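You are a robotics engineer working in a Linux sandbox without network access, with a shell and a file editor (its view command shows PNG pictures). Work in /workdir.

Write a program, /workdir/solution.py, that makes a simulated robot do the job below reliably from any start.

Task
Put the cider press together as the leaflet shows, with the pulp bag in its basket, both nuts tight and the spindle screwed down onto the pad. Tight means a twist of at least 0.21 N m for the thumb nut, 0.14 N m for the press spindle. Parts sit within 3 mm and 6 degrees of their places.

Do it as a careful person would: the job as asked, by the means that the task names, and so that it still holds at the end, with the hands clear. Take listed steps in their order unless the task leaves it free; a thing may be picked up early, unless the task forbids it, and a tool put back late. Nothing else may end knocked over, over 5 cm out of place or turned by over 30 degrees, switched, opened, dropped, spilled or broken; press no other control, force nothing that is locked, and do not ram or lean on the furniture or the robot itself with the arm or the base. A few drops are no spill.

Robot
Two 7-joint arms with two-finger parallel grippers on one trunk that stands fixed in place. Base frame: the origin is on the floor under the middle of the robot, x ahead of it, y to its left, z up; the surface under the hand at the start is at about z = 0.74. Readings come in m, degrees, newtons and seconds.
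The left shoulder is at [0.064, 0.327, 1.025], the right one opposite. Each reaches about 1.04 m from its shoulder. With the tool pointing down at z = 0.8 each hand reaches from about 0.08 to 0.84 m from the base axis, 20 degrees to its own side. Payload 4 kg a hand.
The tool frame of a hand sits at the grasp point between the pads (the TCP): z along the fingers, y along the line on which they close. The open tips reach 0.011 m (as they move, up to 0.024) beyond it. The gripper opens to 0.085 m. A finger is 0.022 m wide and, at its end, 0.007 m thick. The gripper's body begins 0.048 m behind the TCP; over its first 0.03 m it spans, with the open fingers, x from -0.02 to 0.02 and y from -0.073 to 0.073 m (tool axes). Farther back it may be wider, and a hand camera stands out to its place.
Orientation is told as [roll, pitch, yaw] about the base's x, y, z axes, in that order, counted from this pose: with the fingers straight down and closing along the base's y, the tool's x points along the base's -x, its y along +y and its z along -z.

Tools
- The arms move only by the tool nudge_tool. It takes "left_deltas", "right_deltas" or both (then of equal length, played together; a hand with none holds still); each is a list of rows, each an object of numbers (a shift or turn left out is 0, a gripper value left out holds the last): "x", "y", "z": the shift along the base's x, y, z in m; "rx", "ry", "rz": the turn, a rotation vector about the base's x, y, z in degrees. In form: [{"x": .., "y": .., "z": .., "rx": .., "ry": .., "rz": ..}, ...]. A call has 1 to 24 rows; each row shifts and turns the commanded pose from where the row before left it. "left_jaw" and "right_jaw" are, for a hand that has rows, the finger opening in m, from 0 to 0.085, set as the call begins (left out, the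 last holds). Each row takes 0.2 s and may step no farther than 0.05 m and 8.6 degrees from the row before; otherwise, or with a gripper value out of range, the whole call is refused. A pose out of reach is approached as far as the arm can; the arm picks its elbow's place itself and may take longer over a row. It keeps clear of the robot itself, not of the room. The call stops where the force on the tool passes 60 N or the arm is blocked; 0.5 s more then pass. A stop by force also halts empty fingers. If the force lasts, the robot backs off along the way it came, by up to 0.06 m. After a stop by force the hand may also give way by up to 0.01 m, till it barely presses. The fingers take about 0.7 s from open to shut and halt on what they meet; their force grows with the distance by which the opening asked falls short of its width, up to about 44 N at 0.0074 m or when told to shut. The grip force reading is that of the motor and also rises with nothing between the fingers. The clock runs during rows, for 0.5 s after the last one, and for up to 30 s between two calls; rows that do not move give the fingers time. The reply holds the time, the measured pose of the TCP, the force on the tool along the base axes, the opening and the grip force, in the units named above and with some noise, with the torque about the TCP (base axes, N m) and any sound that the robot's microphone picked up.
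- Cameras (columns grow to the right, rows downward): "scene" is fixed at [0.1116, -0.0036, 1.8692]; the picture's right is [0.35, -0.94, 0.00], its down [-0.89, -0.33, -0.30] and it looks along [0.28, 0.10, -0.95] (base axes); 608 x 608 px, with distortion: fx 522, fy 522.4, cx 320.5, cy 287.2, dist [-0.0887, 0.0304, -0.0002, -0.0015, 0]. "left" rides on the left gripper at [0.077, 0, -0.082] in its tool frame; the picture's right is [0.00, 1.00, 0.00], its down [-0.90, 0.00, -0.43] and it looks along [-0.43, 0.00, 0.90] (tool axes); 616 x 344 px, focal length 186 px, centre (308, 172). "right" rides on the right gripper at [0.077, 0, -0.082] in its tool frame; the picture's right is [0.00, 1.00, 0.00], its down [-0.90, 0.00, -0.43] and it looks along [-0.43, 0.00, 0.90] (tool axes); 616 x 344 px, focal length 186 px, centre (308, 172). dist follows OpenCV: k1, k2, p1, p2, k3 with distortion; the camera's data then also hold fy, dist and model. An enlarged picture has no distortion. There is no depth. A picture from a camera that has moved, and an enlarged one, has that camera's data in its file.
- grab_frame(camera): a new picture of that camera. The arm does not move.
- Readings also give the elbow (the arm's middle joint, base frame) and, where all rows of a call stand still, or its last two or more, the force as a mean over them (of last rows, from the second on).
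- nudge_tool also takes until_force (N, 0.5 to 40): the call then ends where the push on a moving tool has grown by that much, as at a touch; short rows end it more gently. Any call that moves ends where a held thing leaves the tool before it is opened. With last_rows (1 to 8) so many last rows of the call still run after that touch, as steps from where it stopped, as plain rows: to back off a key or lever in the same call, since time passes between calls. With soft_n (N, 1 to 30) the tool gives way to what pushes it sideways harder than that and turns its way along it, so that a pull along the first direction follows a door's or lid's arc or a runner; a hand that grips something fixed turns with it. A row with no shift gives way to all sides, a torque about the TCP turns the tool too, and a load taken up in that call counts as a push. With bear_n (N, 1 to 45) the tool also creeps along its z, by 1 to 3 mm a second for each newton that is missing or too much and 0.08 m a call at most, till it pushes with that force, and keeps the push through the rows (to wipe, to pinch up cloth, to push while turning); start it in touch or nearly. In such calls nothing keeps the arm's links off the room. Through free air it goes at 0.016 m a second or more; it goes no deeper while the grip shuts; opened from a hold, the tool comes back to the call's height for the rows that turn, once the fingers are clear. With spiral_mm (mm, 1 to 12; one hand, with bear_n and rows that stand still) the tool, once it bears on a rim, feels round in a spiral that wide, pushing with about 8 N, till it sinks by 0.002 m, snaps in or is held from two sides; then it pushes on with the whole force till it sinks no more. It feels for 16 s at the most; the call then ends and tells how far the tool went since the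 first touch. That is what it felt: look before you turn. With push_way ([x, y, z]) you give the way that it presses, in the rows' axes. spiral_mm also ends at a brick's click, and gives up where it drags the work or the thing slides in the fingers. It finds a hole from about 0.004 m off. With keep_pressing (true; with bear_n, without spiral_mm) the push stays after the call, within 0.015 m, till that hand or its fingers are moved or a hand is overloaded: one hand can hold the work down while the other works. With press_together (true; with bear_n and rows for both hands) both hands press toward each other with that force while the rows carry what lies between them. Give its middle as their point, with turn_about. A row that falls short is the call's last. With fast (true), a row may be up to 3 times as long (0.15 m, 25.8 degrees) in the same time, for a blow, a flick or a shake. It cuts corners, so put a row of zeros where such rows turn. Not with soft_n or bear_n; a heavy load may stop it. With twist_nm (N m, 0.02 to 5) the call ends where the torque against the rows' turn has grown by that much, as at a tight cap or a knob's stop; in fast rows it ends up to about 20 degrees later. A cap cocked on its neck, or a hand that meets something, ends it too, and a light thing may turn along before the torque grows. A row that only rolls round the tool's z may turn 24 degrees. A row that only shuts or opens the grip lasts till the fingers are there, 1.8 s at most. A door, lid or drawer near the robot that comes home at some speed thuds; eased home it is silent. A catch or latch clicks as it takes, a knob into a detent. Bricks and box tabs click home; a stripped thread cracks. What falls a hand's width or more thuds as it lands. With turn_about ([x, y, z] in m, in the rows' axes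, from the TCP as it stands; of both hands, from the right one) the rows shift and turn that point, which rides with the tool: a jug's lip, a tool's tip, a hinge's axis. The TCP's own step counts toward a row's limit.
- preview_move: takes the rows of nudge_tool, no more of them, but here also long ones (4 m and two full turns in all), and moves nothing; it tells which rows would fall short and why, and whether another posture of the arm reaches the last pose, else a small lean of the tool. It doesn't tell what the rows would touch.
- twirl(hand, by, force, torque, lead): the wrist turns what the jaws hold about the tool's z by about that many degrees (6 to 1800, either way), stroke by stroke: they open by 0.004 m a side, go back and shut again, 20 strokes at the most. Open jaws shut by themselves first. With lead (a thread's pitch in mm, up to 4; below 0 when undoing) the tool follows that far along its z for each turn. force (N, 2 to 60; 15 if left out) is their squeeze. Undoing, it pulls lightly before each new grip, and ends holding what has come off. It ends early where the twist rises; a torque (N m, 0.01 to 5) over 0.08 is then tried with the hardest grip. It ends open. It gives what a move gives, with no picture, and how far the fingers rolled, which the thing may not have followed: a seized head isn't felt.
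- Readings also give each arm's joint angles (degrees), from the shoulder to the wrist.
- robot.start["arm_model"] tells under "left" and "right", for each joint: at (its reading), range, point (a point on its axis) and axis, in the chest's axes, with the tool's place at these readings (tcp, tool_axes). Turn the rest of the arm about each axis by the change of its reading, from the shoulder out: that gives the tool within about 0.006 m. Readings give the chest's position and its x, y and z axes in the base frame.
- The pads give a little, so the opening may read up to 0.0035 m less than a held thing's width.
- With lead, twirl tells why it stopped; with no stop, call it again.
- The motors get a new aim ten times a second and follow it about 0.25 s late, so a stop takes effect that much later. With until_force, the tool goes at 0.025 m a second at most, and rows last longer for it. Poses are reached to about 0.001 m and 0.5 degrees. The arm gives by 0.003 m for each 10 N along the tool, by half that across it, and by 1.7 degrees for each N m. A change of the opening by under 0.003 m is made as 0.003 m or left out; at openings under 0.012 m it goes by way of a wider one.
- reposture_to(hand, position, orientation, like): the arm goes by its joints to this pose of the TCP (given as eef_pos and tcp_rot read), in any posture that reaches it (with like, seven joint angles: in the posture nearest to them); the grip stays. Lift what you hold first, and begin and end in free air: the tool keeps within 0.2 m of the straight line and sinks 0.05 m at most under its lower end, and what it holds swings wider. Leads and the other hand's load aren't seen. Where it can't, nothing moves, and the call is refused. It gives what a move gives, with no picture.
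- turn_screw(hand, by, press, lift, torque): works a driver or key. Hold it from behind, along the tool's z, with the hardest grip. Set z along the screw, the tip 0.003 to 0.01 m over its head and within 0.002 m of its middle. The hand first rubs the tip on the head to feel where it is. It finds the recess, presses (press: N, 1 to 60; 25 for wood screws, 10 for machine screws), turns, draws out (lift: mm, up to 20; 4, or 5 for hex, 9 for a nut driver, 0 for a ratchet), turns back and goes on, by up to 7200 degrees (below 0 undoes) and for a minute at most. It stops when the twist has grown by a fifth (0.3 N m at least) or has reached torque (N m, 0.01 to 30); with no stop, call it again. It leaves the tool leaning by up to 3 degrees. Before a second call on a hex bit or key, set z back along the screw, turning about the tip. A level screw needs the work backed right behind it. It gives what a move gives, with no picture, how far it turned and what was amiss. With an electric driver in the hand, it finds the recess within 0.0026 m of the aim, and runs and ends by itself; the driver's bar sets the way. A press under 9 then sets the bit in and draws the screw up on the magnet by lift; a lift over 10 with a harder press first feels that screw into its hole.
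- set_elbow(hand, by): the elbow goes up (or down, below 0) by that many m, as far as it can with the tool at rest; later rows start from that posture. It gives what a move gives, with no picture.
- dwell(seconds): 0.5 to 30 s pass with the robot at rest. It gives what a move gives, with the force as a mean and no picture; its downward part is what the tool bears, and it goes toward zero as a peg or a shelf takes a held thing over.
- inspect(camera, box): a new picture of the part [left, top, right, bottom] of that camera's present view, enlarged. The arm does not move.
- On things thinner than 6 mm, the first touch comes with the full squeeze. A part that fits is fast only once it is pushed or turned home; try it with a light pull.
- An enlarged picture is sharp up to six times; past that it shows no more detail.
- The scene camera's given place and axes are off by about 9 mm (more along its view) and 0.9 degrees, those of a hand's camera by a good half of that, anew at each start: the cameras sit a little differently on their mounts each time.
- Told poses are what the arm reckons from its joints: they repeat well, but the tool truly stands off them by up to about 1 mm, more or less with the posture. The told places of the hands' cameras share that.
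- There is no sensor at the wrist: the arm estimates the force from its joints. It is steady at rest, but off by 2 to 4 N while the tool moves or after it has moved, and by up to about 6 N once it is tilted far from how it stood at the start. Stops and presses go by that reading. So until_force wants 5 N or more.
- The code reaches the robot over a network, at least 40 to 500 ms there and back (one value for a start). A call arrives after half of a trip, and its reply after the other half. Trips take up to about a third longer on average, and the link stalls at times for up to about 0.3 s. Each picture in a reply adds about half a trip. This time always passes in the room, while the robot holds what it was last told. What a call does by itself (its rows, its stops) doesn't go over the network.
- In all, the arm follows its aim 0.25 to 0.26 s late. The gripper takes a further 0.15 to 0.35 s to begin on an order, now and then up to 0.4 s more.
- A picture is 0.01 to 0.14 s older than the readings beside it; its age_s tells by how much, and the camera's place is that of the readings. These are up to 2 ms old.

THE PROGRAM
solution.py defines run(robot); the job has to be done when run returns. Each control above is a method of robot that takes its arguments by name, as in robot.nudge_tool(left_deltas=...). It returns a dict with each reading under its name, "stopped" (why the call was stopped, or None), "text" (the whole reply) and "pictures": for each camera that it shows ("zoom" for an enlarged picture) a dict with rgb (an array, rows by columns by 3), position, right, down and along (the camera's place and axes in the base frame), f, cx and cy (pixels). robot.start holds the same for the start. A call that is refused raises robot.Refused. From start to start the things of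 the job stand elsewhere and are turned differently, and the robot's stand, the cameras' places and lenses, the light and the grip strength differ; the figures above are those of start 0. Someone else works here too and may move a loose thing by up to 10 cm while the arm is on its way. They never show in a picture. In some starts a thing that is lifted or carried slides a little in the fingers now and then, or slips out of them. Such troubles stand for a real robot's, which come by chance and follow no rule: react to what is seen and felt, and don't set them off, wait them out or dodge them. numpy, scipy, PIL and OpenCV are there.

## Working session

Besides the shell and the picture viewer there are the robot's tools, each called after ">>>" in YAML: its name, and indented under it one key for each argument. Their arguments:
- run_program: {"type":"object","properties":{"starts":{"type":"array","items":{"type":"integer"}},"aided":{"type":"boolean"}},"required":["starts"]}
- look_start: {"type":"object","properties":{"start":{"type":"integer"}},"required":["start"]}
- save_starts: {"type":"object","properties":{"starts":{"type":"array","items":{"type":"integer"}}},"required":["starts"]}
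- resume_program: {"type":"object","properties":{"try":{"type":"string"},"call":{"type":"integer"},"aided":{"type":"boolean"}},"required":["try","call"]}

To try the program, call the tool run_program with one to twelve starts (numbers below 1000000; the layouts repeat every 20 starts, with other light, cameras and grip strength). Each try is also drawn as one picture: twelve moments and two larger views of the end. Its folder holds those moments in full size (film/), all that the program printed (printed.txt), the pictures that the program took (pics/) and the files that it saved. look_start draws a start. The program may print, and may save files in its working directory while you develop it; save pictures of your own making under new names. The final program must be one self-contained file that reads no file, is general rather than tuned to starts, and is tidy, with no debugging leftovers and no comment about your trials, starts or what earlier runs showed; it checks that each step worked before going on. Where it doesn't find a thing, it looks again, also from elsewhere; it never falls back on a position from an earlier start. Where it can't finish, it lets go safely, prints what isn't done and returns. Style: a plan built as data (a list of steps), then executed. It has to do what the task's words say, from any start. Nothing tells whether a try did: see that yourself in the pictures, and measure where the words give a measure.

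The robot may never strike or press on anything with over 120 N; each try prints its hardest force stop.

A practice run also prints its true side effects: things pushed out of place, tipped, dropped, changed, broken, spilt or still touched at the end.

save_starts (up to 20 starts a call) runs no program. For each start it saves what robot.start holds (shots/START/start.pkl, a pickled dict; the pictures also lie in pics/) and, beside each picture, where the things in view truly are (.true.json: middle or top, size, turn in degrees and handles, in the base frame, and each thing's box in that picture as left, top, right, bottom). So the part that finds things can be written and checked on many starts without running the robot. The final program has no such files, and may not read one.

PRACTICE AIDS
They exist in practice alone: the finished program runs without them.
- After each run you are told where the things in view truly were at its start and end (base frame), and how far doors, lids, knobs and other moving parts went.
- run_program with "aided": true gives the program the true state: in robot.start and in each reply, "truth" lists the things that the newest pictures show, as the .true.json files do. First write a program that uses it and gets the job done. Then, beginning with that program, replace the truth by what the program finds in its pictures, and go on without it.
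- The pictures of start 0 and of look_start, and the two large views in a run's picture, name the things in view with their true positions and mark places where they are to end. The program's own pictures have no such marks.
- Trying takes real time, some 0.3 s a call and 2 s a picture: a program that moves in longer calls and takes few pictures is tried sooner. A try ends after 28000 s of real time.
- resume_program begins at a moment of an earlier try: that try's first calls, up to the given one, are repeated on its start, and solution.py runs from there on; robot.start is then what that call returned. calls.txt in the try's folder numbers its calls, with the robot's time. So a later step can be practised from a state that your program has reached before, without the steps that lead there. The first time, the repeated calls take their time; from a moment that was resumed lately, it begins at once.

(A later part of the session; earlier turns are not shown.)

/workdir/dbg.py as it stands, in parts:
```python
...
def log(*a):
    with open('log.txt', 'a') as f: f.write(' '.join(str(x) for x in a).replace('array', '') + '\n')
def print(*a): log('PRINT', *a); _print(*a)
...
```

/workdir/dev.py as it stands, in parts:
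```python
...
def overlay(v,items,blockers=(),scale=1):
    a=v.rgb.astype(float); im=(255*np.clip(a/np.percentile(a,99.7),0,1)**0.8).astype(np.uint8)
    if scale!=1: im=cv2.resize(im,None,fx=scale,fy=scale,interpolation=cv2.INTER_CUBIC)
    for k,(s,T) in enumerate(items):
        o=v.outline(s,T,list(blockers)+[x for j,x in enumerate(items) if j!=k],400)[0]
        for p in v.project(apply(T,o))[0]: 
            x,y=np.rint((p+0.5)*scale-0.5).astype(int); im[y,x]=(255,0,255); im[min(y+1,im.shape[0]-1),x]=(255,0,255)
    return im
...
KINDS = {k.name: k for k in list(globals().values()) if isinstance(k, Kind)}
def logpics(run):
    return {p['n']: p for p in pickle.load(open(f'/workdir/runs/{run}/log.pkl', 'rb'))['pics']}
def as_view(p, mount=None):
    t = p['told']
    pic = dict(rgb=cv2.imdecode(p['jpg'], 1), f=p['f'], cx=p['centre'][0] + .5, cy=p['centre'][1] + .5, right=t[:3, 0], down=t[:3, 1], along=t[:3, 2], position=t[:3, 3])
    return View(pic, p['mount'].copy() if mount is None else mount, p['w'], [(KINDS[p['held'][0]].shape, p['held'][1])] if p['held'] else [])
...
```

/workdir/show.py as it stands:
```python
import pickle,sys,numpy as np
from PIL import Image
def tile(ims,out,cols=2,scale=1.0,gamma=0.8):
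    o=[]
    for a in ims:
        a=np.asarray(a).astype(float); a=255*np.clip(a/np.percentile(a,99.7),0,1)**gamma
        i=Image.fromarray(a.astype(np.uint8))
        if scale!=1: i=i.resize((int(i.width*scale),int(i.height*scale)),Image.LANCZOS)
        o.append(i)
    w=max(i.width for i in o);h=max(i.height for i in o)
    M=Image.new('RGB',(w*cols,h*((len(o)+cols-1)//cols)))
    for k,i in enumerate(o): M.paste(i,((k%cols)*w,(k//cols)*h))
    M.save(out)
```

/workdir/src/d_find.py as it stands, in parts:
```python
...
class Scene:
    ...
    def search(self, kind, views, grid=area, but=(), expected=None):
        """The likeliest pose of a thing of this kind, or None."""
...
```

```bash
cd /workdir && cat dbg.py build.py L S; cat tmp/v3.py; cat tmp/off.py
```

```text
# ---- development harness
import pickle, time as _time, traceback, base64, zlib
np.set_printoptions(suppress=True, linewidth=200, precision=4)
_print = print
def log(*a):
    with open('log.txt', 'a') as f: f.write(' '.join(str(x) for x in a).replace('array', '') + '\n')
def print(*a): log('PRINT', *a); _print(*a)
PICS = []; STATE = {'n': 0, 'truth': None, 'job': None}
def short(v):
    if isinstance(v, list) and v and isinstance(v[0], dict):
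        return f"{len(v)}r" + str([round(sum(r.get(k, 0) for r in v) * m, 1) for k, m in (('x', 1e3), ('y', 1e3), ('z', 1e3), ('rx', 1), ('ry', 1), ('rz', 1))]).replace(' ', '')
    return round(v, 4) if isinstance(v, float) else v
class Spy:
    def __init__(s, robot): s.r = robot; s.start = robot.start; s.Refused = robot.Refused; STATE['truth'] = robot.start.get('truth')
    def __getattr__(s, name):
        def call(**k):
            r = getattr(s.r, name)(**k); STATE['n'] += 1
            if r.get('truth'): STATE['truth'] = r['truth']
            h = k.get('hand') or k.get('camera') or ('left' if 'left_deltas' in k else 'right')
            t = f"  #{STATE['n']} {name[:6]} {h[0]} " + ' '.join(f"{a.replace(h + '_', '')}={short(v)}" for a, v in k.items() if a not in ('hand', 'camera', 'like', 'position', 'orientation'))
            if h + '_eef_pos' in r:
                arm = [a for a in STATE['job'].arms if a.side == h][0]
                R = Rotation.from_euler('xyz', r[h + '_tcp_rot'], degrees=True).as_matrix() @ TOOL_DOWN
                t += f" t={r['time_s']} p={(1e3 * (r[h + '_eef_pos'] - arm.offset)).round(1)} e={(1e3 * (r[h + '_eef_pos'] - arm.offset - arm.aim[:3, 3])).round(1)}{rotvec(R @ arm.aim[:3, :3].T).round(1)} F={np.round(r[h + '_ft_force']).astype(int)} Tz={r[h + '_wrist_torque'][2]} w={r[h + '_gripper_width'] * 1e3:.1f} q={np.round(r[h + '_joint angles']).astype(int)}"
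                extra = (r['text'].split('chest axes')[-1] + '\n').split('\n', 1)[-1]
                extra = ' | '.join(l for l in extra.split('\n') if l.strip() and not l.startswith('truth') and l != r['stopped'])[:400]
                if r['stopped'] or extra: t += f" STOP={(r['stopped'] or '').replace('the force on the tool changed by as much as was asked', 'felt').split('; the commanded')[0][:140]} {extra}"
            log(' '.join(t.split()).replace('[ ', '['))
            return r
        return call
def d6(a, b):
    D = inverse(a) @ b
    return np.r_[1e3 * D[:3, 3], rotvec(D[:3, :3])].round(1)
def true_of(thing):
    T = [t for t in STATE['truth'] or [] if t['name'] == thing.kind.name and 'centre' in t]
    if not T: return ''
    c = apply(thing.pose, thing.kind.shape.corners().mean(0) * ([1, 1, 1] if thing.kind is BASE else UP)); t = min(T, key=lambda t: np.linalg.norm(t['centre'] - c))
    return f"true-est {(1e3 * (t['centre'] - c)).round(1)} yaw {wrap(t['yaw'] - yaw_of(thing.pose), thing.kind.period or 1):.1f} tilt {t.get('tilt')} c {t['centre']}"
def after(cls, name, fn):
    old = getattr(cls, name)
    def new(s, *a, **k):
        t0 = _time.process_time(); pre = fn.pre(s, *a, **k) if hasattr(fn, 'pre') else None
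        r = old(s, *a, **k); fn(s, r, pre, _time.process_time() - t0, *a, **k); return r
    setattr(cls, name, new)
def _pic(s, v, pre, dt, *a, **k):
    PICS.append(dict(n=STATE['n'], hand=s.side, jpg=cv2.imencode('.png', v.rgb)[1], f=v.f, centre=v.centre, told=v.told, mount=s.mount.copy(), w=s.opening, held=s.held and (s.held.kind.name, s.hold),
                     things=[(t.kind.name, t.pose.copy(), t.held) for t in s.scene.things], truth=STATE['truth']))
after(Arm, 'picture', _pic)
after(Job, 'calibrate', lambda s, r, pre, dt, arm, v: log('CAL', arm.side, d6(np.eye(4), arm.mount), np.round(rotvec(arm.mount[:3, :3]), 2), f'{dt:.1f}s'))
after(Job, 'survey', lambda s, r, pre, dt: [log('FOUND', t.kind.name, t.pose[:3, 3].round(3), round(yaw_of(t.pose)), round(lean_of(t.pose)), true_of(t)) for t in s.scene.things if t.kind is not STAVE])
def _loc(s, r, pre, dt, t, v): log('LOCATE', t.kind.name, d6(pre, t.pose), true_of(t), f'{dt:.1f}s')
_loc.pre = lambda s, t, v: t.pose
after(Job, 'locate', _loc)
def _hold(s, r, pre, dt, arm, v): log('HOLD', f'{dt:.1f}s', d6(np.eye(4), frame([0, 0, -0.018]) @ arm.hold @ inverse(pre) @ frame([0, 0, 0.018])), true_of(Thing(arm.held.kind, v.tool @ arm.hold)), 'PRIOR', true_of(Thing(arm.held.kind, v.tool @ pre)).split(' tilt')[0])
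_hold.pre = lambda s, arm, v: arm.hold
after(Job, 'check_hold', _hold)
after(Job, 'choose', lambda s, g, pre, dt, t, p: log('CHOOSE', t.kind.name, g.arm.side, g.grip.point, 'yaw', round(yaw_of(g.tool)), 'lean', round(lean_of(g.tool)), 'final' if g.place is p else ('stage', s.seat(g.place)[:3, 3], round(lean_of(s.seat(g.place)))), f'{dt:.1f}s'))
after(Job, 'lower', lambda s, r, pre, dt, arm, p, tool, *a: log('LOWER', r, (1e3 * (arm.pose[:3, 3] - tool[:3, 3])).round(1)))
after(Job, 'confirm', lambda s, r, pre, dt, arm, t, p: log('CONFIRM', t.kind.name, d6(most_like(p.entries(s.seat(p)), t.pose), t.pose), true_of(t)))
after(Job, 'catch_thread', lambda s, r, pre, dt, arm, p: log('THREAD', r, (1e3 * (arm.held.pose[:3, 3] - s.seat(p)[:3, 3])).round(1)))
after(Job, 'touch_top', lambda s, r, pre, dt, arm, t: log('TOUCH', round(1e3 * (t.pose[2, 3] - s.seat(t.place)[2, 3]), 1)))
after(Job, 'seek', lambda s, r, pre, dt, t: log('SEEK', t.kind.name, t.pose[:3, 3].round(3), round(yaw_of(t.pose)), round(lean_of(t.pose)), true_of(t)))
def _lu(s, r, pre, dt, arm, p, tool): log('LINEUP', d6(tool, r), f'{dt:.1f}s')
after(Job, 'line_up', _lu)
_fit = fit
def fit(shape, pose, views, doubt, *a, **k):
    p, sh = _fit(shape, pose, views, doubt, *a, **k)
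    if STATE.get('verbose') and (any(shape is t.mark for t in TARGETS + [RACK_HOLE] if t) or k.get('widths', (0,))[0] == 8): log('   fit', 'tip' if 'widths' in k else 'mark', d6(pose, p), round(sh, 2))
    if k.get('pad_views'): log('   calfit', round(sh, 2))
    return p, sh
_refine = refine
def refine(kind, pose, views, *a, **k):
    p, sh = _refine(kind, pose, views, *a, **k)
    if STATE.get('verbose') and kind is not RACK: log('   refine', kind.name, d6(pose, p), round(sh, 2))
    return p, sh
KINDS = {k.name: k for k in list(globals().values()) if isinstance(k, Kind)}
TARGETS = [s.details[0] if s.details else None for s in PLAN]
def snapshot(job, k):
    T = job.scene.things
    return dict(k=k, n=STATE['n'], fence=job.scene.fence, outline=job.outline, start=STATE['start'],
                things=[(t.kind.name, t.pose, T.index(t.on) if t.on else None, TARGETS.index(t.place) if t.place else None, job.arms.index(t.arm) if t.arm else None) for t in T],
                arms=[dict(mount=a.mount.copy(), offset=a.offset, aim=a.aim) for a in job.arms])
RESUME = None; SNAPS = {}; LAST = 99; SKIP = False
_init = Job.__init__
def _new_init(job, spy):
    snap = STATE['snap'] = RESUME and pickle.loads(zlib.decompress(base64.b64decode(RESUME)))
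    now = spy.start
    if snap: spy.start = snap['start']
    STATE['start'] = {k: v for k, v in spy.start.items() if k not in ('pictures', 'truth', 'text')}
    STATE['start']['pictures'] = {h: {**spy.start['pictures'][h], 'rgb': np.zeros((9, 9, 3), np.uint8)} for h in ('left', 'right')}
    _init(job, spy); STATE['job'] = job
    if snap:
        STATE['n'] = snap['n']; job.scene.fence = snap['fence']; job.outline = snap['outline']
        job.scene.things = [Thing(KINDS[t[0]], t[1]) for t in snap['things']]
        for t, d in zip(job.scene.things, snap['things']):
            t.on = None if d[2] is None else job.scene.things[d[2]]
            t.place = None if d[3] is None else TARGETS[d[3]]; t.arm = None if d[4] is None else job.arms[d[4]]
        job.scene.surveyed = True
        for a, d in zip(job.arms, snap['arms']):
            a.mount[:] = d['mount']; a.offset = d['offset']; a.aim = d['aim']
        r = now if 'left_eef_pos' in now else spy.dwell(seconds=0.5)
        for a in job.arms:
            a.note(r)
            if snap.get('sync'): a.aim = a.pose
Job.__init__ = _new_init
_perform = Job.perform
def _new_perform(job, step):
    k = [s is step for s in PLAN].index(True)
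    if STATE['snap'] and k < STATE['snap']['k'] or k > LAST: return
    if k: SNAPS[k] = snapshot(job, k); STATE['verbose'] = True
    if k == LAST: return extra(job)
    if SKIP and step.action is Job.tighten: return
    log('STEP', k, step.text, 'after call', STATE['n'], 'cpu', round(_time.process_time()))
    try: _perform(job, step)
    except Exception:
        log(traceback.format_exc()); raise
Job.perform = _new_perform
_run = run
def run(robot):
    try: _run(Spy(robot))
    except Exception:
        log(traceback.format_exc()); _print(traceback.format_exc()[-600:])
    pickle.dump(dict(pics=PICS, snaps=SNAPS), open('log.pkl', 'wb'))
def extra(job): pass
#!/usr/bin/env python3
"""build.py [final] | [last=K] [resume=runs/xxx:K] [extra=file]"""
import sys,glob,pickle,zlib,base64
a=dict(x.split('=') if '=' in x else (x,1) for x in sys.argv[1:])
s='\n'.join(open(f).read() for f in sorted(glob.glob('/workdir/src/[a-z]_*.py')))
if 'final' not in a:
    s+=open('/workdir/dbg.py').read()
    if 'last' in a: s+=f"\nLAST={a['last']}\n"
    if 'skip' in a: s+='\nSKIP=True\n'
    if 'resume' in a:
        d,k=a['resume'].split(':'); sn=pickle.load(open(d+'/log.pkl','rb'))['snaps'][int(k)]
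        if 'call' in a: sn['n']=int(a['call']); sn['sync']=True
        s+=f"\nRESUME={base64.b64encode(zlib.compress(pickle.dumps(sn)))!r}\n"; print('resume at call',sn['n'])
    if 'extra' in a: s+=open(a['extra']).read()
open('/workdir/solution.py','w').write(s); compile(s,'solution.py','exec')
#!/bin/bash
# L run : short log (no plain moves)
sed 's/ q=\[[^]]* \([-0-9]*\)\]/ q7=\1/' runs/$1/log.txt | grep -v inspec | grep -E -v '^#[0-9]+ nudge_ . deltas=[^ ]* (jaw=[0-9.]* )?(until_force=8 )?t=[^S]*$' | cut -c1-${2:-300}
#!/bin/bash
# S run step [width]: short log of one step
awk -v k=$2 '/^STEP/{on=($2==k)} on' runs/$1/log.txt | sed 's/ q=\[[^]]* \([-0-9]*\)\]/ q7=\1/; s/ t=[0-9.]*//; s/nudge_ //; s/deltas=//; s/stopped in row [0-9]* ([a-z]* hand): //; s/until_force/uf/; s/-0\.0\b/0/g; s/0\.0\b/0/g' | grep -v inspec | grep -E -v '^#[0-9]+ . [^ ]* (jaw=[0-9.]* )?(uf=8 )?p=[^S]*$' | sed 's/  */ /g' | cut -c1-${3:-190}
from dev import *
import sys
Q=logpics(sys.argv[1]); ns=list(Q); print(ns)
a=sys.argv[2:]
sel=[int(x) for x in a] if a and int(a[0])>0 else ns[int(a[0]) if a else -6:][:6]
tile([drawn(Q[n]) for n in sel],'tmp/o.png',2,1,1)
from dev import *
import re
class R0:
    class Refused(Exception): pass
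    def __init__(s,start): s.start=start
def offjob(run,k):
    sn=pickle.load(open(f'/workdir/runs/{run}/log.pkl','rb'))['snaps'][k]
    job=Job(R0(sn['start'])); sc=job.scene
    sc.fence=sn['fence']; job.outline=sn['outline']; sc.surveyed=True
    T=[s.details[0] if s.details else None for s in PLAN]
    sc.things=[Thing(KINDS[t[0]],t[1]) for t in sn['things']]
    for t,d in zip(sc.things,sn['things']):
        t.on=None if d[2] is None else sc.things[d[2]]; t.place=None if d[3] is None else T[d[3]]; t.arm=None if d[4] is None else job.arms[d[4]]
    for a,d in zip(job.arms,sn['arms']): a.mount[:]=d['mount']; a.offset=d['offset']; a.aim=a.pose=d['aim']
    return job
def lastq(run,side,upto=10**9):
    q=None
    for l in open(f'/workdir/runs/{run}/log.txt'):
        m=re.match(r'#(\d+) \w+ (\w) .* w=([\d.]+) q=\[([^]]*)\]',l)
        if m and m[2]==side[0] and int(m[1])<=upto: q=np.array(m[4].split(),float),float(m[3])/1000
    return q
def why(arm,goal,opening):
    old=arm.linkage.follows
    def follow(path,joints,lim,room):
        L=arm.linkage
        for i,pose in enumerate(path):
            j=L.solve(pose,joints)
            if j is None: print('   ik fail',i,len(path),pose[:3,3]); return None
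            joints=j; m=np.minimum(joints-L.limits[:,0],L.limits[:,1]-joints); pts=L.forward(joints)[1]
            g=room.gap(room.vast,np.eye(4),np.linspace(pts[3],pts[5],6))
            if m.min()<0 or g<0.06: print('   fail',i,len(path),pose[:3,3],joints.round(),m.argmin(),round(g,3)); return None
        return joints,1
    arm.linkage.follows=follow
    r=arm.route(goal,opening); arm.linkage.follows=old
    return r
```

```bash
cd /workdir && for k in 15 16; do awk -v k=$k '/^STEP/{on=($2==k)} on' runs/025_start19/log.txt | grep -v inspec | sed 's/ t=[0-9.]*//; s/nudge_ //; s/deltas=//; s/ e=\[[^]]*\]\[[^]]*\]//; s/stopped in row [0-9]* ([a-z]* hand): //' | grep -E 'twirl|bear|STEP|TOUCH|twist|PRINT|repos' | cut -c1-330; done
```

```text
STEP 15 start the first thumb nut on its thread after call 399 cpu 37
#401 repost r p=[419.9 -450.5 1079.6] F=[1 0 0] Tz=-0.06 w=49.6 q=[-37 11 -23 89 4 81 104]
#426 l 12r[2.2,0.1,0.0,-0.0,0.0,-90.0] bear_n=5 p=[528.8 -35.6 945.5] F=[-4 1 4] Tz=0.11 w=28.8 q=[36 44 -3 60 2 76 -47]
#427 l 12r[0.1,-2.2,0.0,0.0,-0.0,-90.0] bear_n=5 p=[528.6 -35.7 945. ] F=[-4 5 4] Tz=0.19 w=28.8 q=[28 46 -23 60 17 78 34]
#428 l 12r[-2.2,-0.1,0.0,-0.0,-0.0,-90.0] bear_n=5 p=[528.4 -35.7 944.6] F=[-1 4 4] Tz=-0.01 w=28.4 q=[21 50 -42 59 31 81 116]
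STEP 16 tighten the first thumb nut after call 432 cpu 38
TOUCH 6.2
#439 twirl l by=720 force=15 torque=0.4 lead=1.25 p=[528.4 -35.8 943.4] F=[0 1 -2] Tz=0.09 w=43.6 q=[20 50 -45 60 34 81 160] STOP= fingers rolled: 720.0 | strokes: 5
TOUCH 3.8
#448 twirl l by=720 force=15 torque=0.4 lead=1.25 p=[529. -36.4 940.7] F=[0 0 0] Tz=0.0 w=43.6 q=[20 50 -44 60 34 81 161] STOP= fingers rolled: 720.0 | strokes: 5
TOUCH 1.2
#456 l 24r[0.0,0.0,0.0,0.0,0.0,-48.0] twist_nm=0.4 p=[528.8 -35.7 940.3] F=[0 1 -1] Tz=0.04 w=28.4 q=[30 45 -17 60 12 76 41]
#457 twirl l by=720 force=15 torque=0.4 lead=1.25 p=[528.6 -36. 939.2] F=[-1 1 0] Tz=0.13 w=43.2 q=[26 46 -26 60 19 77 82] STOP=the twist at the wrist rose to the torque asked for fingers rolled: 439.0 | strokes: 5 | stopped: the twist at the wrist rose to the torque asked for
TOUCH -0.2
#465 l 24r[0.0,0.0,0.0,0.0,0.0,-48.0] twist_nm=0.4 p=[528.2 -35.4 938.9] F=[0 1 1] Tz=-0.16 w=26.8 q=[35 44 -7 61 5 75 1] STOP=the torque grew by the amount asked
```

```bash
cd /workdir && for k in 17 18 19 20; do awk -v k=$k '/^STEP/{on=($2==k)} on' runs/025_start19/log.txt | grep -v inspec | sed 's/ t=[0-9.]*//; s/nudge_ //; s/deltas=//; s/ e=\[[^]]*\]\[[^]]*\]//; s/stopped in row [0-9]* ([a-z]* hand): //' | grep -E 'twirl|bear|STEP|TOUCH|twist|PRINT|repos' | cut -c1-330; done
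```

```text
STEP 17 start the second thumb nut on its thread after call 467 cpu 39
#469 repost l p=[419.7 450.4 1079.9] F=[0 0 0] Tz=-0.18 w=44.0 q=[-38 11 -24 89 4 81 104]
#492 r 12r[0.1,0.2,0.0,0.0,-0.0,-90.0] bear_n=5 p=[293.6 -8.8 943.8] F=[0 -2 8] Tz=-0.09 w=26.8 q=[28 22 -35 104 15 59 28]
#493 r 12r[0.2,-0.1,0.0,-0.0,0.0,-90.0] bear_n=5 p=[293.7 -8.7 943.3] F=[0 -3 2] Tz=-0.01 w=26.8 q=[43 19 -14 104 5 57 -52]
#494 r 12r[-0.1,-0.2,0.0,0.0,0.0,-90.0] bear_n=5 p=[293.7 -8.6 943. ] F=[1 -1 3] Tz=-0.02 w=26.8 q=[58 19 5 104 -2 57 -134]
STEP 18 tighten the second thumb nut after call 498 cpu 40
TOUCH 6.3
#506 twirl r by=720 force=15 torque=0.4 lead=1.25 p=[292.8 -9.2 945. ] F=[0 -3 -1] Tz=0.0 w=28.8 q=[106 37 82 107 -40 72 -174] STOP=the arm was blocked (forearm on the robot's body) hardest press of base, trunk or arm so far: 39 N | stops so far: 1 | stopped: the arm was blocked (forearm on the robot's body); the commanded pose 
PRINT tighten the second thumb nut: the right arm was held up
TOUCH 5.1
#518 twirl r by=720 force=15 torque=0.4 lead=1.25 p=[293.1 -10.4 942.6] F=[1 0 0] Tz=0.03 w=42.0 q=[77 20 31 106 -12 58 -167] STOP= hardest press of base, trunk or arm so far: 39 N | stops so far: 1 | fingers rolled: 720.0 | strokes: 5
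TOUCH 2.4
#525 twirl r by=720 force=15 torque=0.4 lead=1.25 p=[293.2 -10.7 939.3] F=[0 -2 -1] Tz=-0.11 w=41.2 q=[70 19 22 105 -9 57 -171] STOP= hardest press of base, trunk or arm so far: 39 N | stops so far: 1 | fingers rolled: 720.0 | strokes: 5
TOUCH 0.2
#535 r 24r[0.0,0.0,0.0,-0.2,-0.1,-48.0] twist_nm=0.4 p=[294.7 -10.3 938.5] F=[4 -3 0] Tz=-0.02 w=26.8 q=[51 19 -4 105 1 56 -48] STOP= hardest press of base, trunk or arm so far: 39 N | stops so far: 1
#536 twirl r by=720 force=15 torque=0.4 lead=1.25 p=[293.1 -10.3 938.7] F=[2 -3 0] Tz=-0.14 w=41.2 q=[51 19 -4 105 1 56 -54] STOP=the twist at the wrist rose to the torque asked for hardest press of base, trunk or arm so far: 39 N | stops so far: 1 | fingers rolled: 55.0 | strokes: 2 | stopped: the twist at the wrist rose to the
TOUCH -0.4
#545 r 24r[0.0,0.0,0.0,0.0,0.1,-48.0] twist_nm=0.4 p=[294.3 -9.1 939.1] F=[0 -2 2] Tz=-0.14 w=26.8 q=[45 20 -12 104 5 56 -14] STOP=the torque grew by the amount asked hardest press of base, trunk or arm so far: 39 N | stops so far: 1
STEP 19 start the spindle on its thread after call 547 cpu 40
#549 repost r p=[420.4 -449.8 1080.2] F=[2 -1 0] Tz=-0.18 w=44.0 q=[-37 11 -23 89 4 81 104] STOP= hardest press of base, trunk or arm so far: 39 N | stops so far: 1
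#570 l 12r[0.7,-0.2,0.0,0.0,-0.0,-90.0] bear_n=5 p=[412.4 -22.6 999.8] F=[-1 1 3] Tz=0.06 w=24.4 q=[41 28 -6 78 2 74 -38] STOP= hardest press of base, trunk or arm so far: 39 N | stops so far: 1
#571 l 12r[-0.2,-0.7,0.0,-0.0,-0.0,-90.0] bear_n=5 p=[412. -23. 999.1] F=[0 2 3] Tz=0.15 w=24.4 q=[29 31 -26 77 14 76 42] STOP= hardest press of base, trunk or arm so far: 39 N | stops so far: 1
#572 l 12r[-0.7,0.2,0.0,-0.0,0.0,-90.0] bear_n=5 p=[411.7 -23. 998.3] F=[3 0 4] Tz=0.15 w=24.4 q=[19 36 -48 78 27 78 121] STOP= hardest press of base, trunk or arm so far: 39 N | stops so far: 1
STEP 20 tighten the spindle after call 576 cpu 43
TOUCH 18.3
#582 twirl l by=720 force=15 torque=0.3 lead=4 p=[412.4 -22.7 1002. ] F=[-1 1 0] Tz=0.04 w=37.6 q=[15 39 -56 76 31 81 156] STOP= hardest press of base, trunk or arm so far: 39 N | stops so far: 1 | fingers rolled: 720.0 | strokes: 5
TOUCH 10.5
#590 twirl l by=720 force=15 torque=0.3 lead=4 p=[412.5 -23.1 994.1] F=[0 0 0] Tz=0.07 w=37.2 q=[15 38 -56 78 32 79 156] STOP= hardest press of base, trunk or arm so far: 39 N | stops so far: 1 | fingers rolled: 720.0 | strokes: 5
TOUCH 2.2
#599 twirl l by=720 force=15 torque=0.3 lead=4 p=[412.5 -22.3 993.1] F=[0 1 -1] Tz=-0.11 w=37.2 q=[24 33 -36 78 19 75 83] STOP=the twist at the wrist rose to the torque asked for hardest press of base, trunk or arm so far: 39 N | stops so far: 1 | fingers rolled: 70.0 | strokes: 4 | stopped: the twist at the wrist rose to the to
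TOUCH 1.1
#609 l 24r[0.0,0.0,0.0,-0.1,-0.1,-48.0] twist_nm=0.3 p=[411.9 -22.3 992.2] F=[1 0 0] Tz=-0.22 w=24.0 q=[36 29 -14 79 7 73 -1] STOP=the torque grew by the amount asked hardest press of base, trunk or arm so far: 39 N | stops so far: 1
```

```bash
cd /workdir && cat > tmp/tw.py <<'E'
import re,glob,sys
for f in sorted(glob.glob('/workdir/runs/02[2-9]_*/log.txt')):
    last={}
    for l in open(f):
        m=re.match(r'#(\d+) (\w+) (\w) .* q=\[([^]]*)\]',l)
        if not m: continue
        q=[int(x) for x in m[4].split()]
        if m[2]=='twirl':
            r=re.search(r'rolled: ([\d.]+) \| strokes: (\d+)',l); t=float(re.search(r' t=([\d.]+)',l)[1])
            p=re.search(r' p=\[([^]]*)\]',l)[1].split()
            print(f.split('/')[3][:11],m[1],m[3],p[:2],last[m[3]][0][0::2],'->',q[0::2],r and (r[1],r[2]),'T' if 'torque asked' in l else '',round(t-last[m[3]][1]))
        last[m[3]]=(q,float(re.search(r' t=([\d.]+)',l)[1]))
E
python3 tmp/tw.py | sed "s/'//g" | tail -75
```

```text
024_start12 469 r [513.2, 118.5] [44, -2, 2, -31] -> [44, -3, 2, -29] (333.0, 5) T 44
024_start12 476 r [513.4, 118.9] [43, -3, 2, -29] -> [51, 19, -15, -130] (280.0, 4) T 35
024_start12 483 r [513.6, 118.7] [51, 19, -15, -130] -> [53, 25, -20, -158] (571.0, 6)  64
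024_start12 493 r [513.4, 119.2] [54, 25, -19, -158] -> [41, -10, 8, 8] (241.0, 5) T 49
024_start12 514 r [512.5, 118.1] [44, 0, 0, -50] -> [43, -3, 3, -34] (38.0, 2) T 16
024_start12 557 r [497.4, -117.6] [41, 24, -13, -123] -> [46, 32, -18, -119] (720.0, 5)  60
024_start12 567 r [498.1, -117.1] [46, 32, -18, -119] -> [45, 31, -18, -119] (720.0, 5)  61
024_start12 576 r [498., -117.2] [46, 32, -18, -119] -> [34, 14, -8, -40] (443.0, 6) T 59
024_start12 583 r [498., -117.4] [34, 14, -7, -40] -> [35, 14, -7, -42] (1.0, 2) T 12
025_start11 459 r [547.9, -72.7] [24, -7, 4, -3] -> [47, 36, -23, -163] (720.0, 5)  50
025_start11 467 r [547.3, -72.6] [24, -7, 4, -3] -> [47, 36, -24, -164] (720.0, 5)  50
025_start11 476 r [547.7, -72.9] [31, 5, -3, -45] -> [31, 6, -4, -50] (399.0, 6) T 50
025_start11 528 r [312.2, -50.1] [34, -18, 6, -6] -> [33, -20, 8, -8] (720.0, 6)  61
025_start11 536 r [312.6, -49.4] [32, -20, 7, -7] -> [32, -20, 8, -8] (720.0, 6)  60
025_start11 632 l [429.8, -59.8] [37, -18, 10, -7] -> [20, -54, 33, 158] (720.0, 5)  50
025_start11 641 l [429.6, -60.3] [40, -12, 7, -4] -> [22, -52, 33, 158] (720.0, 5)  51
025_start11 649 l [429.8, -60.] [41, -11, 6, -4] -> [29, -34, 20, 86] (73.0, 3) T 16
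025_start12 456 r [512.8, 118.5] [41, -11, 9, -4] -> [42, -9, 8, -4] (720.0, 6)  60
025_start12 466 r [512.5, 117.9] [41, -9, 7, -3] -> [42, -8, 6, -3] (720.0, 6)  60
025_start12 475 r [514.3, 117.9] [42, -8, 7, -3] -> [46, 6, -4, -69] (480.0, 5) T 44
025_start12 486 r [513.4, 118.3] [45, 2, -2, -47] -> [50, 15, -12, -112] (244.0, 5) T 41
025_start12 534 r [498., -117.4] [21, -7, 3, -2] -> [54, 46, -26, -156] (720.0, 5)  52
025_start12 544 r [497.5, -117.4] [27, 2, -1, 1] -> [54, 47, -26, -156] (720.0, 5)  52
025_start12 554 r [497., -117.3] [35, 15, -8, -40] -> [37, 18, -10, -43] (418.0, 5) T 44
025_start12 655 l [506.9, 0.7] [30, -13, 8, -5] -> [14, -50, 31, 160] (720.0, 5)  50
025_start12 662 l [506.9, 0.6] [32, -9, 5, -3] -> [14, -48, 31, 160] (720.0, 5)  50
025_start12 669 l [507., 1.4] [32, -8, 5, -3] -> [27, -19, 11, 41] (95.0, 3) T 16
025_start13 426 r [506.2, 133.] [41, -16, 13, -6] -> [43, -10, 8, -5] (720.0, 6)  61
025_start13 435 r [506.9, 133.2] [43, -10, 8, -3] -> [44, -8, 7, -4] (720.0, 6)  60
025_start13 444 r [506.8, 132.9] [46, 1, 0, -47] -> [48, 6, -5, -74] (430.0, 5) T 43
025_start13 492 r [274.6, 90.1] [52, -16, 8, -7] -> [78, 24, -13, -168] (720.0, 5)  50
025_start13 500 r [274.8, 90.2] [51, -18, 10, -8] -> [78, 24, -13, -168] (720.0, 5)  50
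025_start13 509 r [274.5, 90.2] [59, -7, 4, -51] -> [63, 1, 0, -84] (410.0, 6) T 51
025_start13 519 r [274.1, 89.9] [58, -7, 4, -51] -> [58, -7, 4, -53] (1.0, 2) T 11
025_start13 621 l [390.5, 112.6] [21, -16, 5, -4] -> [-12, -70, 30, 150] (720.0, 5)  52
025_start13 630 l [390.4, 112.8] [13, -27, 8, -8] -> [-13, -71, 30, 150] (720.0, 5)  50
025_start13 638 l [390.8, 112.8] [13, -26, 8, -8] -> [-1, -47, 16, 81] (70.0, 3) T 15
025_start15 527 l [456.9, 216.9] [9, -9, 4, -3] -> [-25, -63, 33, 149] (720.0, 5)  52
025_start15 536 l [457.5, 216.1] [3, -18, 8, -7] -> [-24, -63, 34, 148] (720.0, 5)  51
025_start15 548 l [457.4, 216.3] [-5, -28, 13, 36] -> [-7, -33, 16, 50] (428.0, 5) T 43
025_start15 602 r [455.5, -18.7] [29, -14, 8, -6] -> [60, 37, -21, -162] (720.0, 5)  51
025_start15 609 r [455.7, -18.8] [34, -6, 4, -3] -> [61, 38, -22, -161] (720.0, 5)  51
025_start15 618 r [455.2, -19.2] [41, 5, -3, -45] -> [49, 18, -10, -47] (418.0, 5) T 43
025_start15 667 l [457.6, 99.3] [23, -11, 4, -3] -> [-5, -60, 30, 154] (720.0, 5)  52
025_start15 676 l [457.8, 99.2] [19, -16, 7, -6] -> [-5, -60, 31, 154] (720.0, 5)  50
025_start15 684 l [458., 99.4] [20, -16, 7, -6] -> [13, -26, 12, 39] (97.0, 3) T 16
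025_start15 693 l [457.9, 99.5] [20, -15, 6, -5] -> [18, -18, 8, 8] (1.0, 2) T 13
025_start16 447 r [443.5, 115.9] [43, -12, 8, -5] -> [43, -12, 8, -4] (720.0, 6)  60
025_start16 454 r [443.4, 116.3] [44, -12, 9, -5] -> [44, -12, 9, -6] (720.0, 6)  60
025_start16 463 r [443.8, 115.8] [49, -1, 0, -48] -> [49, 0, -1, -54] (414.0, 5) T 42
025_start16 511 r [437.1, -119.5] [22, -10, 4, -3] -> [66, 55, -26, -153] (720.0, 5)  52
025_start16 518 r [436.7, -120.1] [38, 12, -5, 6] -> [66, 55, -26, -153] (720.0, 5)  53
025_start16 528 r [436.7, -119.4] [44, 22, -10, -37] -> [52, 33, -15, -61] (429.0, 5) T 44
025_start16 629 l [440.7, -0.2] [26, -26, 14, -10] -> [11, -57, 33, 155] (720.0, 5)  50
025_start16 636 l [440.4, 0.3] [33, -14, 7, -5] -> [11, -55, 31, 156] (720.0, 5)  50
025_start16 648 l [440.5, -0.1] [27, -23, 12, 39] -> [29, -20, 11, 29] (31.0, 2) T 14
025_start17 436 l [575.6, 109.1] [14, -17, 12, -7] -> [0, -48, 33, 158] (720.0, 5)  51
025_start17 445 l [575.5, 109.] [20, -6, 4, -2] -> [1, -47, 33, 158] (720.0, 5)  50
025_start17 457 l [575.7, 108.7] [15, -16, 11, 41] -> [15, -17, 12, 47] (423.0, 6) T 50
025_start17 510 r [553.1, -125.4] [23, 2, -1, 1] -> [45, 40, -25, -160] (720.0, 5)  50
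025_start17 518 r [553.1, -125.4] [20, -3, 2, -1] -> [45, 40, -26, -159] (720.0, 5)  50
025_start17 527 r [552.9, -125.8] [27, 9, -5, -43] -> [28, 10, -6, -57] (409.0, 5) T 43
025_start17 633 l [565., -8.4] [21, -35, 25, -12] -> [19, -43, 31, 165] (720.0, 5)  50
025_start17 640 l [564.8, -8.5] [31, -8, 5, -2] -> [32, -4, 3, 0] (720.0, 6)  60
025_start17 650 l [564.7, -8.6] [32, -4, 3, -1] -> [28, -15, 11, 49] (91.0, 3) T 17
025_start19 439 l [528.4, -35.8] [32, -13, 9, -5] -> [20, -45, 34, 160] (720.0, 5)  50
025_start19 448 l [529., -36.4] [35, -6, 4, -2] -> [20, -44, 34, 161] (720.0, 5)  50
025_start19 457 l [528.6, -36.] [30, -17, 12, 41] -> [26, -26, 19, 82] (439.0, 5) T 44
025_start19 506 r [292.8, -9.2] [39, -20, 8, -8] -> [106, 82, -40, -174] (370.0, 5)  37
025_start19 518 r [293.1, -10.4] [75, 29, -11, 12] -> [77, 31, -12, -167] (720.0, 5)  50
025_start19 525 r [293.2, -10.7] [49, -6, 2, -2] -> [70, 22, -9, -171] (720.0, 5)  51
025_start19 536 r [293.1, -10.3] [51, -4, 1, -48] -> [51, -4, 1, -54] (55.0, 2) T 14
025_start19 582 l [412.4, -22.7] [36, -15, 7, -6] -> [15, -56, 31, 156] (720.0, 5)  49
025_start19 590 l [412.5, -23.1] [37, -13, 7, -5] -> [15, -56, 32, 156] (720.0, 5)  51
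025_start19 599 l [412.5, -22.3] [37, -13, 6, -4] -> [24, -36, 19, 83] (70.0, 4) T 23
```

```bash
cd /workdir && grep -h twirl runs/025_*/log.txt | sed 's/.* e=\[[^]]*\]\(\[[^]]*\]\).* q=\[[^]]* \([-0-9]*\)\].*rolled: \([0-9.]*\) | strokes: \([0-9]*\).*/\1 q7=\2 \3 \4/' | awk '{printf "%s ; ", $0; if (NR%3==0) print ""}'; ./S 025_start15 7 150 | head -70
```

```text
[-0.2 -0.8 179.8] q7=-163 720.0 5 ; [-0. 0.7 179.7] q7=-164 720.0 5 ; [-0.2 0.1 -5.5] q7=-50 399.0 6 ; 
[-0.2 -0.8 -0.2] q7=-8 720.0 6 ; [-0.5 0.2 -0.2] q7=-8 720.0 6 ; [-0.1 1.2 179.7] q7=158 720.0 5 ; 
[-0.1 -0.8 179.2] q7=158 720.0 5 ; [0.1 -0.1 -100.4] q7=86 73.0 3 ; [-0.1 -0.4 -0.2] q7=-4 720.0 6 ; 
[-0.4 0.6 0.1] q7=-3 720.0 6 ; [0.4 -0.1 -71.2] q7=-69 480.0 5 ; [0.1 0.2 -69.9] q7=-112 244.0 5 ; 
[0.2 0.6 -179.9] q7=-156 720.0 5 ; [-0.1 -0.3 -179.7] q7=-156 720.0 5 ; [0.2 0. -3.8] q7=-43 418.0 5 ; 
[-0.1 0.9 179.9] q7=160 720.0 5 ; [-0.1 0.4 180. ] q7=160 720.0 5 ; [-0.2 0.1 -48.2] q7=41 95.0 3 ; 
[-0.3 -0.8 -0.9] q7=-5 720.0 6 ; [-0.5 -0.8 -0.8] q7=-4 720.0 6 ; [0.4 -0.1 -29.3] q7=-74 430.0 5 ; 
[-0.3 0.8 -179.5] q7=-168 720.0 5 ; [0.3 -0.3 179.7] q7=-168 720.0 5 ; [0.1 -0.1 -36. ] q7=-84 410.0 6 ; 
[0.1 0. -1.9] q7=-53 1.0 2 ; [0. 1.2 -179.8] q7=150 720.0 5 ; [0.2 -0.7 -179.9] q7=150 720.0 5 ; 
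[-0.4 -0.1 -96.7] q7=81 70.0 3 ; [0.4 0.8 179.7] q7=149 720.0 5 ; [0.8 0.3 -179.9] q7=148 720.0 5 ; 
[0.5 0.1 -17.5] q7=50 428.0 5 ; [0.1 -0.4 180. ] q7=-162 720.0 5 ; [1. 0.2 -179.9] q7=-161 720.0 5 ; 
[0.2 0.1 -7.9] q7=-47 418.0 5 ; [-0.6 -0.7 179.9] q7=154 720.0 5 ; [-0.8 -0. 179.6] q7=154 720.0 5 ; 
[-0.2 0.2 -49.2] q7=39 97.0 3 ; [0.1 -0.2 -14.3] q7=8 1.0 2 ; [-0.3 0.6 -0.1] q7=-4 720.0 6 ; 
[-0.1 -0.8 -0.3] q7=-6 720.0 6 ; [0.6 0.3 -7.3] q7=-54 414.0 5 ; [1.1 -0.4 -179.5] q7=-153 720.0 5 ; 
[-0.7 0.3 180. ] q7=-153 720.0 5 ; [-0.5 -0.2 -27.8] q7=-61 429.0 5 ; [-0.5 0.4 179.7] q7=155 720.0 5 ; 
[-0.3 1.3 179.5] q7=156 720.0 5 ; [-0.1 0.2 10.7] q7=29 31.0 2 ; [-0.5 1.2 179.9] q7=158 720.0 5 ; 
[0.3 0.2 -179.7] q7=158 720.0 5 ; [0.9 0.3 -7.1] q7=47 423.0 6 ; [0.6 0.1 -179.9] q7=-160 720.0 5 ; 
[0. -0.1 -179.7] q7=-159 720.0 5 ; [-0.1 -0.7 -13.6] q7=-57 409.0 5 ; [-0. -0.7 -179.9] q7=165 720.0 5 ; 
[0.2 0.1 -0.7] q7=0 720.0 6 ; [0.3 -0.1 -53.9] q7=49 91.0 3 ; [-0.8 -0.8 180. ] q7=160 720.0 5 ; 
[-0.8 -0.9 179.6] q7=161 720.0 5 ; [0. 0. -45.] q7=82 439.0 5 ; [0.1 -1.3 143.3] q7=-174 370.0 5 ; 
[0.3 0.1 179.9] q7=-167 720.0 5 ; [0.4 0.3 179.9] q7=-171 720.0 5 ; [0. 0.1 -4.8] q7=-54 55.0 2 ; 
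[-0.9 -0.2 -180. ] q7=156 720.0 5 ; [-0.2 0.4 179.5] q7=156 720.0 5 ; [-0.6 -0.6 -97.4] q7=83 70.0 4 ; 
STEP 7 stand stave 6 in its pocket after call 185 cpu 28
CHOOSE stave left (0, 0, 92) yaw 88 lean 0 final 0.0s
 refine stave [ 5.5 -0.8 0. 0. 0. 2.4] 0.66
LOCATE stave [-3.3 -0.6 -0. 0. 0. 2.3] true-est [-1.4 -7.3 0. ] yaw -2.5 tilt 0 c [0.497, 0.48, 0.792] 0.7s
HOLD 0.0s [ 0. -0.1 -1.8 0. 0. -0. ] true-est [ 2. -6.9 -1.1] yaw 0.3 tilt 0 c [0.41, 0.071, 0.931] PRIOR true-est [ 2. -6.8 0.7] yaw 0.3
 refine press base [-0.3 -1. 0. 0. 0. 0.3] 0.72
 refine pocket ring [ 0.7 0.2 0. 0. 0. -0.1] 0.64
LINEUP [ 0.2 0.4 1.8 0. 0. -0.3] 0.4s
#207 l 13r[0,0,-31.0,0,0,0] uf=10 p=[408.1 77.5 888.9] e=[0.5 -0.8 27. ][0.1 -0.2 0.2] F=[-2 1 3] Tz=0.14 w=8.8 q7=13 STOP=felt
LOWER False [ 0.5 -0. 21.6]
HOLD 0.0s [ 0. -0.1 -0.8 0. -0. -0. ] true-est [ 2.1 -5.9 -2.7] yaw 0.3 tilt 0 c [0.409, 0.072, 0.928] PRIOR true-est [ 2.1 -5.9 -1.9] yaw 0.3
 refine press base [-0.2 -0. 0. 0. 0. 0.2] 0.69
 refine pocket ring [ 0.2 -0.2 0. 0. 0. -0.2] 0.64
LINEUP [ 0. 0.1 0.8 -0. -0. 0. ] 0.4s
#220 l 13r[0,0,-31.0,0,0,0] uf=10 p=[407.8 75.4 889.1] e=[-0.3 -0.4 28. ][0.1 -0.2 -0.2] F=[-3 1 1] Tz=-0.08 w=8.8 q7=13 STOP=felt
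LOWER False [-0.3 -0.7 22.6]
HOLD 0.0s [-0. -0.1 12.3 -0. -0. 0. ] true-est [ 1.7 -7.2 9.6] yaw -0.2 tilt 1 c [0.409, 0.071, 0.928] PRIOR true-est [ 1.8 -7.2 -2.7] yaw -0.2
 refine press base [ 0.2 -0.1 0. 0. 0. -0.1] 0.7
 refine pocket ring [-0. 0.3 0. 0. 0. 0.1] 0.64
LINEUP [ -0. 0. -12.3 -0. -0. 0.1] 0.3s
#233 l 13r[0,0,-31.0,0,0,0] uf=10 p=[407.7 79.4 888.9] e=[1. 0.7 15.3][0.1 0.1 -0.3] F=[-1 2 0] Tz=-0.12 w=8.8 q7=15 STOP=felt
LOWER False [ 0.8 0.5 10.1]
HOLD 0.0s [-0. 0. 0.2 -0. -0. 0. ] true-est [ 1.6 -6.6 10.1] yaw -0.2 tilt 0 c [0.408, 0.071, 0.94] PRIOR true-est [ 1.5 -6.6 9.9] yaw -0.2
 refine press base [-0. -0.3 0. 0. 0. 0. ] 0.69
 refine pocket ring [ 0. 0.1 0. 0. 0. -0.1] 0.65
LINEUP [-0.2 0.1 -0.2 -0. -0. 0. ] 0.4s
#246 l 13r[0,0,-31.0,0,0,0] uf=10 p=[406.3 77.8 889. ] e=[-0.3 0.2 16.2][0. 0. 0.3] F=[-1 1 2] Tz=0.04 w=8.8 q7=15 STOP=felt
LOWER False [ 0.1 0.7 10.1]
HOLD 0.0s [ 0. 0. -0. -0. 0. 0.] true-est [ 2. -7. 10.4] yaw 0.3 tilt 0 c [0.409, 0.071, 0.94] PRIOR true-est [ 2. -7. 10.4] yaw 0.3
 refine press base [-0. 0.2 -0. 0. 0. -0.1] 0.7
 refine pocket ring [-0. -0.1 0. 0. 0. 0.2] 0.64
LINEUP [ 0.1 -0. 0. 0. 0. -0. ] 0.4s
#260 l 13r[0,0,-31.0,0,0,0] uf=10 p=[408.9 77.5 888.8] e=[0.1 -0.6 16.4][0. 0.4 0. ] F=[-1 0 1] Tz=-0.08 w=8.8 q7=16 STOP=felt
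LOWER False [ 0.3 -0.6 9.9]
PRINT stand stave 6 in its pocket: the stave does not go into its place
HOLD 0.0s [ 0. 0.1 -0.1 -0. 0. 0. ] true-est [ 0.2 -7.1 10. ] yaw 0.1 tilt 0 c [0.3, 0.003, 0.811] PRIOR true-est [ 0.1 -7.2 10.2] yaw 0.1
LINEUP [-0. -0.1 0.1 0. -0. -0. ] 0.1s
#271 l 5r[0,0,-11.0,0,0,0] uf=10 p=[300.9 9.8 832.2] e=[0.3 -0. -0.4][0.3 -0.3 -0.3] F=[-2 -1 1] Tz=0.22 w=8.8 q7=0
LOWER True [ 0.9 0.3 -6.6]
CHOOSE stave left (0, 0, 92) yaw 105 lean 0 final 0.0s
 refine stave [ 4.4 -1.3 0. -0. 0. 0.3] 0.87
 refine stave [ 1.1 -0.9 -0. 0. 0. -3. ] 0.88
 refine stave [-1.2 -1.6 0. 0. 0. 4. ] 0
 refine stave [-5.5 -1.5 0. 0. 0. -2. ] 0.44
 refine stave [-2.6 0. -8.2 0. 3.9 0. ] 0.38
LOCATE stave [ 7.5 -1.5 6.6 0.2 -0.3 -179.8] true-est [-0.7 0.1 0. ] yaw 0 tilt 0 c [0.301, 0.003, 0.786] 0.2s
HOLD 0.0s [ 0. 0.1 -0.5 -0. -0. 0. ] true-est [-0.7 0.1 -0.5] yaw -0.1 tilt 0 c [0.406, 0.078, 0.93] PRIOR true-est [-0.7 0.1 -0. ] yaw -0.1
 refine press base [ 0.2 -0.1 0. 0. 0. 0.1] 0.71
 refine pocket ring [-0. 0. 0. 0. 0. -0.1] 0.66
LINEUP [ 0.1 0.1 0.5 -0. 0. 0. ] 0.3s
#292 l 13r[0,0,-31.0,0,0,0] uf=10 p=[407.5 77.8 868.2] e=[0.1 -0.4 6. ][-0.2 -0.1 0.1] F=[-2 0 2] Tz=-0.02 w=8.8 q7=14 STOP=felt
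LOWER True [ 0.1 -0. 0.5]
 refine stave [0. 0.2 0. 0. 0. 0.4] 0.71
 fit tip [-0.3 -0.1 1.2 -0.1 -0.3 -0. ] 0.74
CONFIRM stave [0. 0.2 0. 0. 0. 0.4] true-est [-1.2 0. 0. ] yaw -0.3 tilt 0 c [0.406, 0.078, 0.826]
```

```bash
cd /workdir && grep -h -B1 "LOCATE stave" runs/02[3-5]_*/log.txt | grep -v '^--' | paste - - | sed 's/ tilt.*//' | awk '{print}' | python3 -c "
import sys,re,numpy as np
R=[]
for l in sys.stdin:
    m=re.search(r'refine stave \[([^]]*)\] ([\d.]+).*true-est \[([^]]*)\] yaw (\S+)',l)
    if m: R.append([*map(float,m[1].split()),float(m[2]),*map(float,m[3].split()),float(m[4])])
R=np.array(R); print(len(R)); np.set_printoptions(suppress=True,precision=2,linewidth=150)
print(np.percentile(np.abs(R),[50,75,90,95,99,100],axis=0))
print(R[(np.abs(R[:,0])>1.6)|(np.hypot(R[:,7],R[:,8])>2.3)])
"; awk '/^STEP/{on=($2==7)} on' runs/025_start15/log.txt | head -8 | cut -c1-120; cat dev.py
```

```text
165
[[  0.4    0.3    0.     0.     0.     0.8    0.79   0.6    1.     0.     0.8 ]
 [  0.7    0.5    0.     0.     0.     1.2    0.82   0.8    1.5    0.     1.4 ]
 [  1.3    0.7    0.     0.     0.     1.86   0.86   1.16   1.96   0.     1.9 ]
 [  1.76   0.7    0.     0.     0.     2.2    0.88   1.3    2.3    0.     2.38]
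 [  3.7    1.1    6.79   0.     2.88   2.5    0.89 122.56 133.12  17.79  21.59]
 [  5.5    1.3    9.     0.     6.3    2.8    0.9  359.5  359.    40.    80.9 ]]
[[  -1.8    -0.3    -0.      0.      0.     -0.3     0.79   -0.4    -2.4     0.     -0.1 ]
 [  -2.4    -0.2    -0.      0.      0.     -1.1     0.75   -1.     -2.4     0.      0.8 ]
 [  -1.5     0.     -2.7     0.      1.      0.      0.62    0.4    -2.6     5.3     1.5 ]
 [  -1.9    -0.1    -0.      0.      0.      0.      0.8    -0.4    -1.8     0.     -0.2 ]
 [  -2.5     0.     -2.9     0.      2.3     0.      0.6     0.3    -1.9     3.4    -0.1 ]
 [   0.1    -0.1     0.      0.      0.     -2.5     0.82   -0.1    -2.3     0.      1.9 ]
 [  -0.7    -0.6    -0.      0.      0.      1.      0.84    1.3    -1.9     0.     -1.5 ]
 [  -1.9    -0.2    -0.      0.      0.      0.8     0.82    0.3    -2.4     0.     -0.7 ]
 [  -1.      0.      6.      0.     -0.3    -0.      0.3  -359.5   359.     40.     55.  ]
 [   2.8     0.      9.      0.     -6.3    -0.      0.36 -336.7   356.8    40.    -80.9 ]
 [   0.2    -0.7     0.      0.      0.      1.3     0.65   -2.1     1.6     0.     -1.6 ]
 [  -0.6    -1.      0.      0.      0.      0.1     0.71   -1.4    -2.      0.     -0.1 ]
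 [   5.3     0.1     0.      0.      0.     -0.2     0.65   -1.      1.3     0.      0.1 ]
 [   5.5    -0.8     0.      0.      0.      2.4     0.66   -1.4    -7.3     0.     -2.5 ]
 [  -2.6     0.     -8.2     0.      3.9     0.      0.38   -0.7     0.1     0.     -0.  ]
 [  -0.1    -0.1     0.      0.      0.     -0.3     0.77   -0.6    -2.3     0.     -0.1 ]
 [  -0.6    -0.1     0.      0.      0.     -1.1     0.79    0.4    -3.1     0.      1.7 ]]
STEP 7 stand stave 6 in its pocket after call 185 cpu 28
CHOOSE stave left (0, 0, 92) yaw 88 lean 0 final 0.0s
#186 nudge_ l deltas=13r[90.4,364.4,-29.2,-0.2,-0.2,21.3] jaw=0.022 t=309.5 p=[499.5 484.7 902.9] e=[0.6 0.7 0.6][-0. -0
#187 inspec l box=[0, 0, 616, 344]
   refine stave [ 5.5 -0.8  0.   0.   0.   2.4] 0.66
LOCATE stave [-3.3 -0.6 -0.   0.   0.   2.3] true-est [-1.4 -7.3  0. ] yaw -2.5 tilt 0 c [0.497, 0.48, 0.792] 0.7s
#188 nudge_ l deltas=1r[-0.5,3.3,0.0,-0.0,-0.0,2.3] jaw=0.022 t=311.5 p=[499.3 487.2 903. ] e=[1. -0.1 0.7][0.1 -0.1 -0.
#189 nudge_ l deltas=7r[0.0,0.0,-32.0,0.0,0.0,-0.0] until_force=8 t=313.6 p=[498.8 487.1 869.9] e=[0.5 -0.2 -0.4][0.1 -0
import glob,pickle,sys
for f in sorted(glob.glob('/workdir/src/[a-y]_*.py')): exec(compile(open(f).read(),f,'exec'))
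from show import tile
np.set_printoptions(precision=4,suppress=True,linewidth=160)
def overlay(v,items,blockers=(),scale=1):
    a=v.rgb.astype(float); im=(255*np.clip(a/np.percentile(a,99.7),0,1)**0.8).astype(np.uint8)
    if scale!=1: im=cv2.resize(im,None,fx=scale,fy=scale,interpolation=cv2.INTER_CUBIC)
    for k,(s,T) in enumerate(items):
        o=v.outline(s,T,list(blockers)+[x for j,x in enumerate(items) if j!=k],400)[0]
        for p in v.project(apply(T,o))[0]: 
            x,y=np.rint((p+0.5)*scale-0.5).astype(int); im[y,x]=(255,0,255); im[min(y+1,im.shape[0]-1),x]=(255,0,255)
    return im
def crop(v,im,s,T,pad=15):
    p=v.project(apply(T,s.corners()))[0]; a=np.clip(p.min(0)-pad,0,v.size-2).astype(int); b=np.clip(p.max(0)+pad,a+2,v.size).astype(int)
    return im[a[1]:b[1],a[0]:b[0]]
KINDS = {k.name: k for k in list(globals().values()) if isinstance(k, Kind)}
def logpics(run):
    return {p['n']: p for p in pickle.load(open(f'/workdir/runs/{run}/log.pkl', 'rb'))['pics']}
def as_view(p, mount=None):
    t = p['told']
    pic = dict(rgb=cv2.imdecode(p['jpg'], 1), f=p['f'], cx=p['centre'][0] + .5, cy=p['centre'][1] + .5, right=t[:3, 0], down=t[:3, 1], along=t[:3, 2], position=t[:3, 3])
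    return View(pic, p['mount'].copy() if mount is None else mount, p['w'], [(KINDS[p['held'][0]].shape, p['held'][1])] if p['held'] else [])
def drawn(p, scale=1, names=None, pads=True):
    v = as_view(p)
    items = [(KINDS[n].shape, v.tool @ p['held'][1] if h and p['held'] else T) for n, T, h in p['things'] if names is None or n in names]
    return overlay(v, items + [(pads_shape(v.opening), v.tool)] * pads, scale=scale)
```

```bash
cd /workdir && cat > tmp/c1.py <<'E'
from dev import *
Q=logpics('025_start15'); p=Q[187]; v=as_view(p)
items=[(KINDS[n].shape,T) for n,T,h in p['things'] if n in('stave','rack')]
im=overlay(v,items,scale=3); raw=overlay(v,[],scale=3)
tile([im[300:900,500:1350],raw[300:900,500:1350]],'tmp/o.png',2,1,1)
E
./py tmp/c1.py
```

```text
(no output)
```

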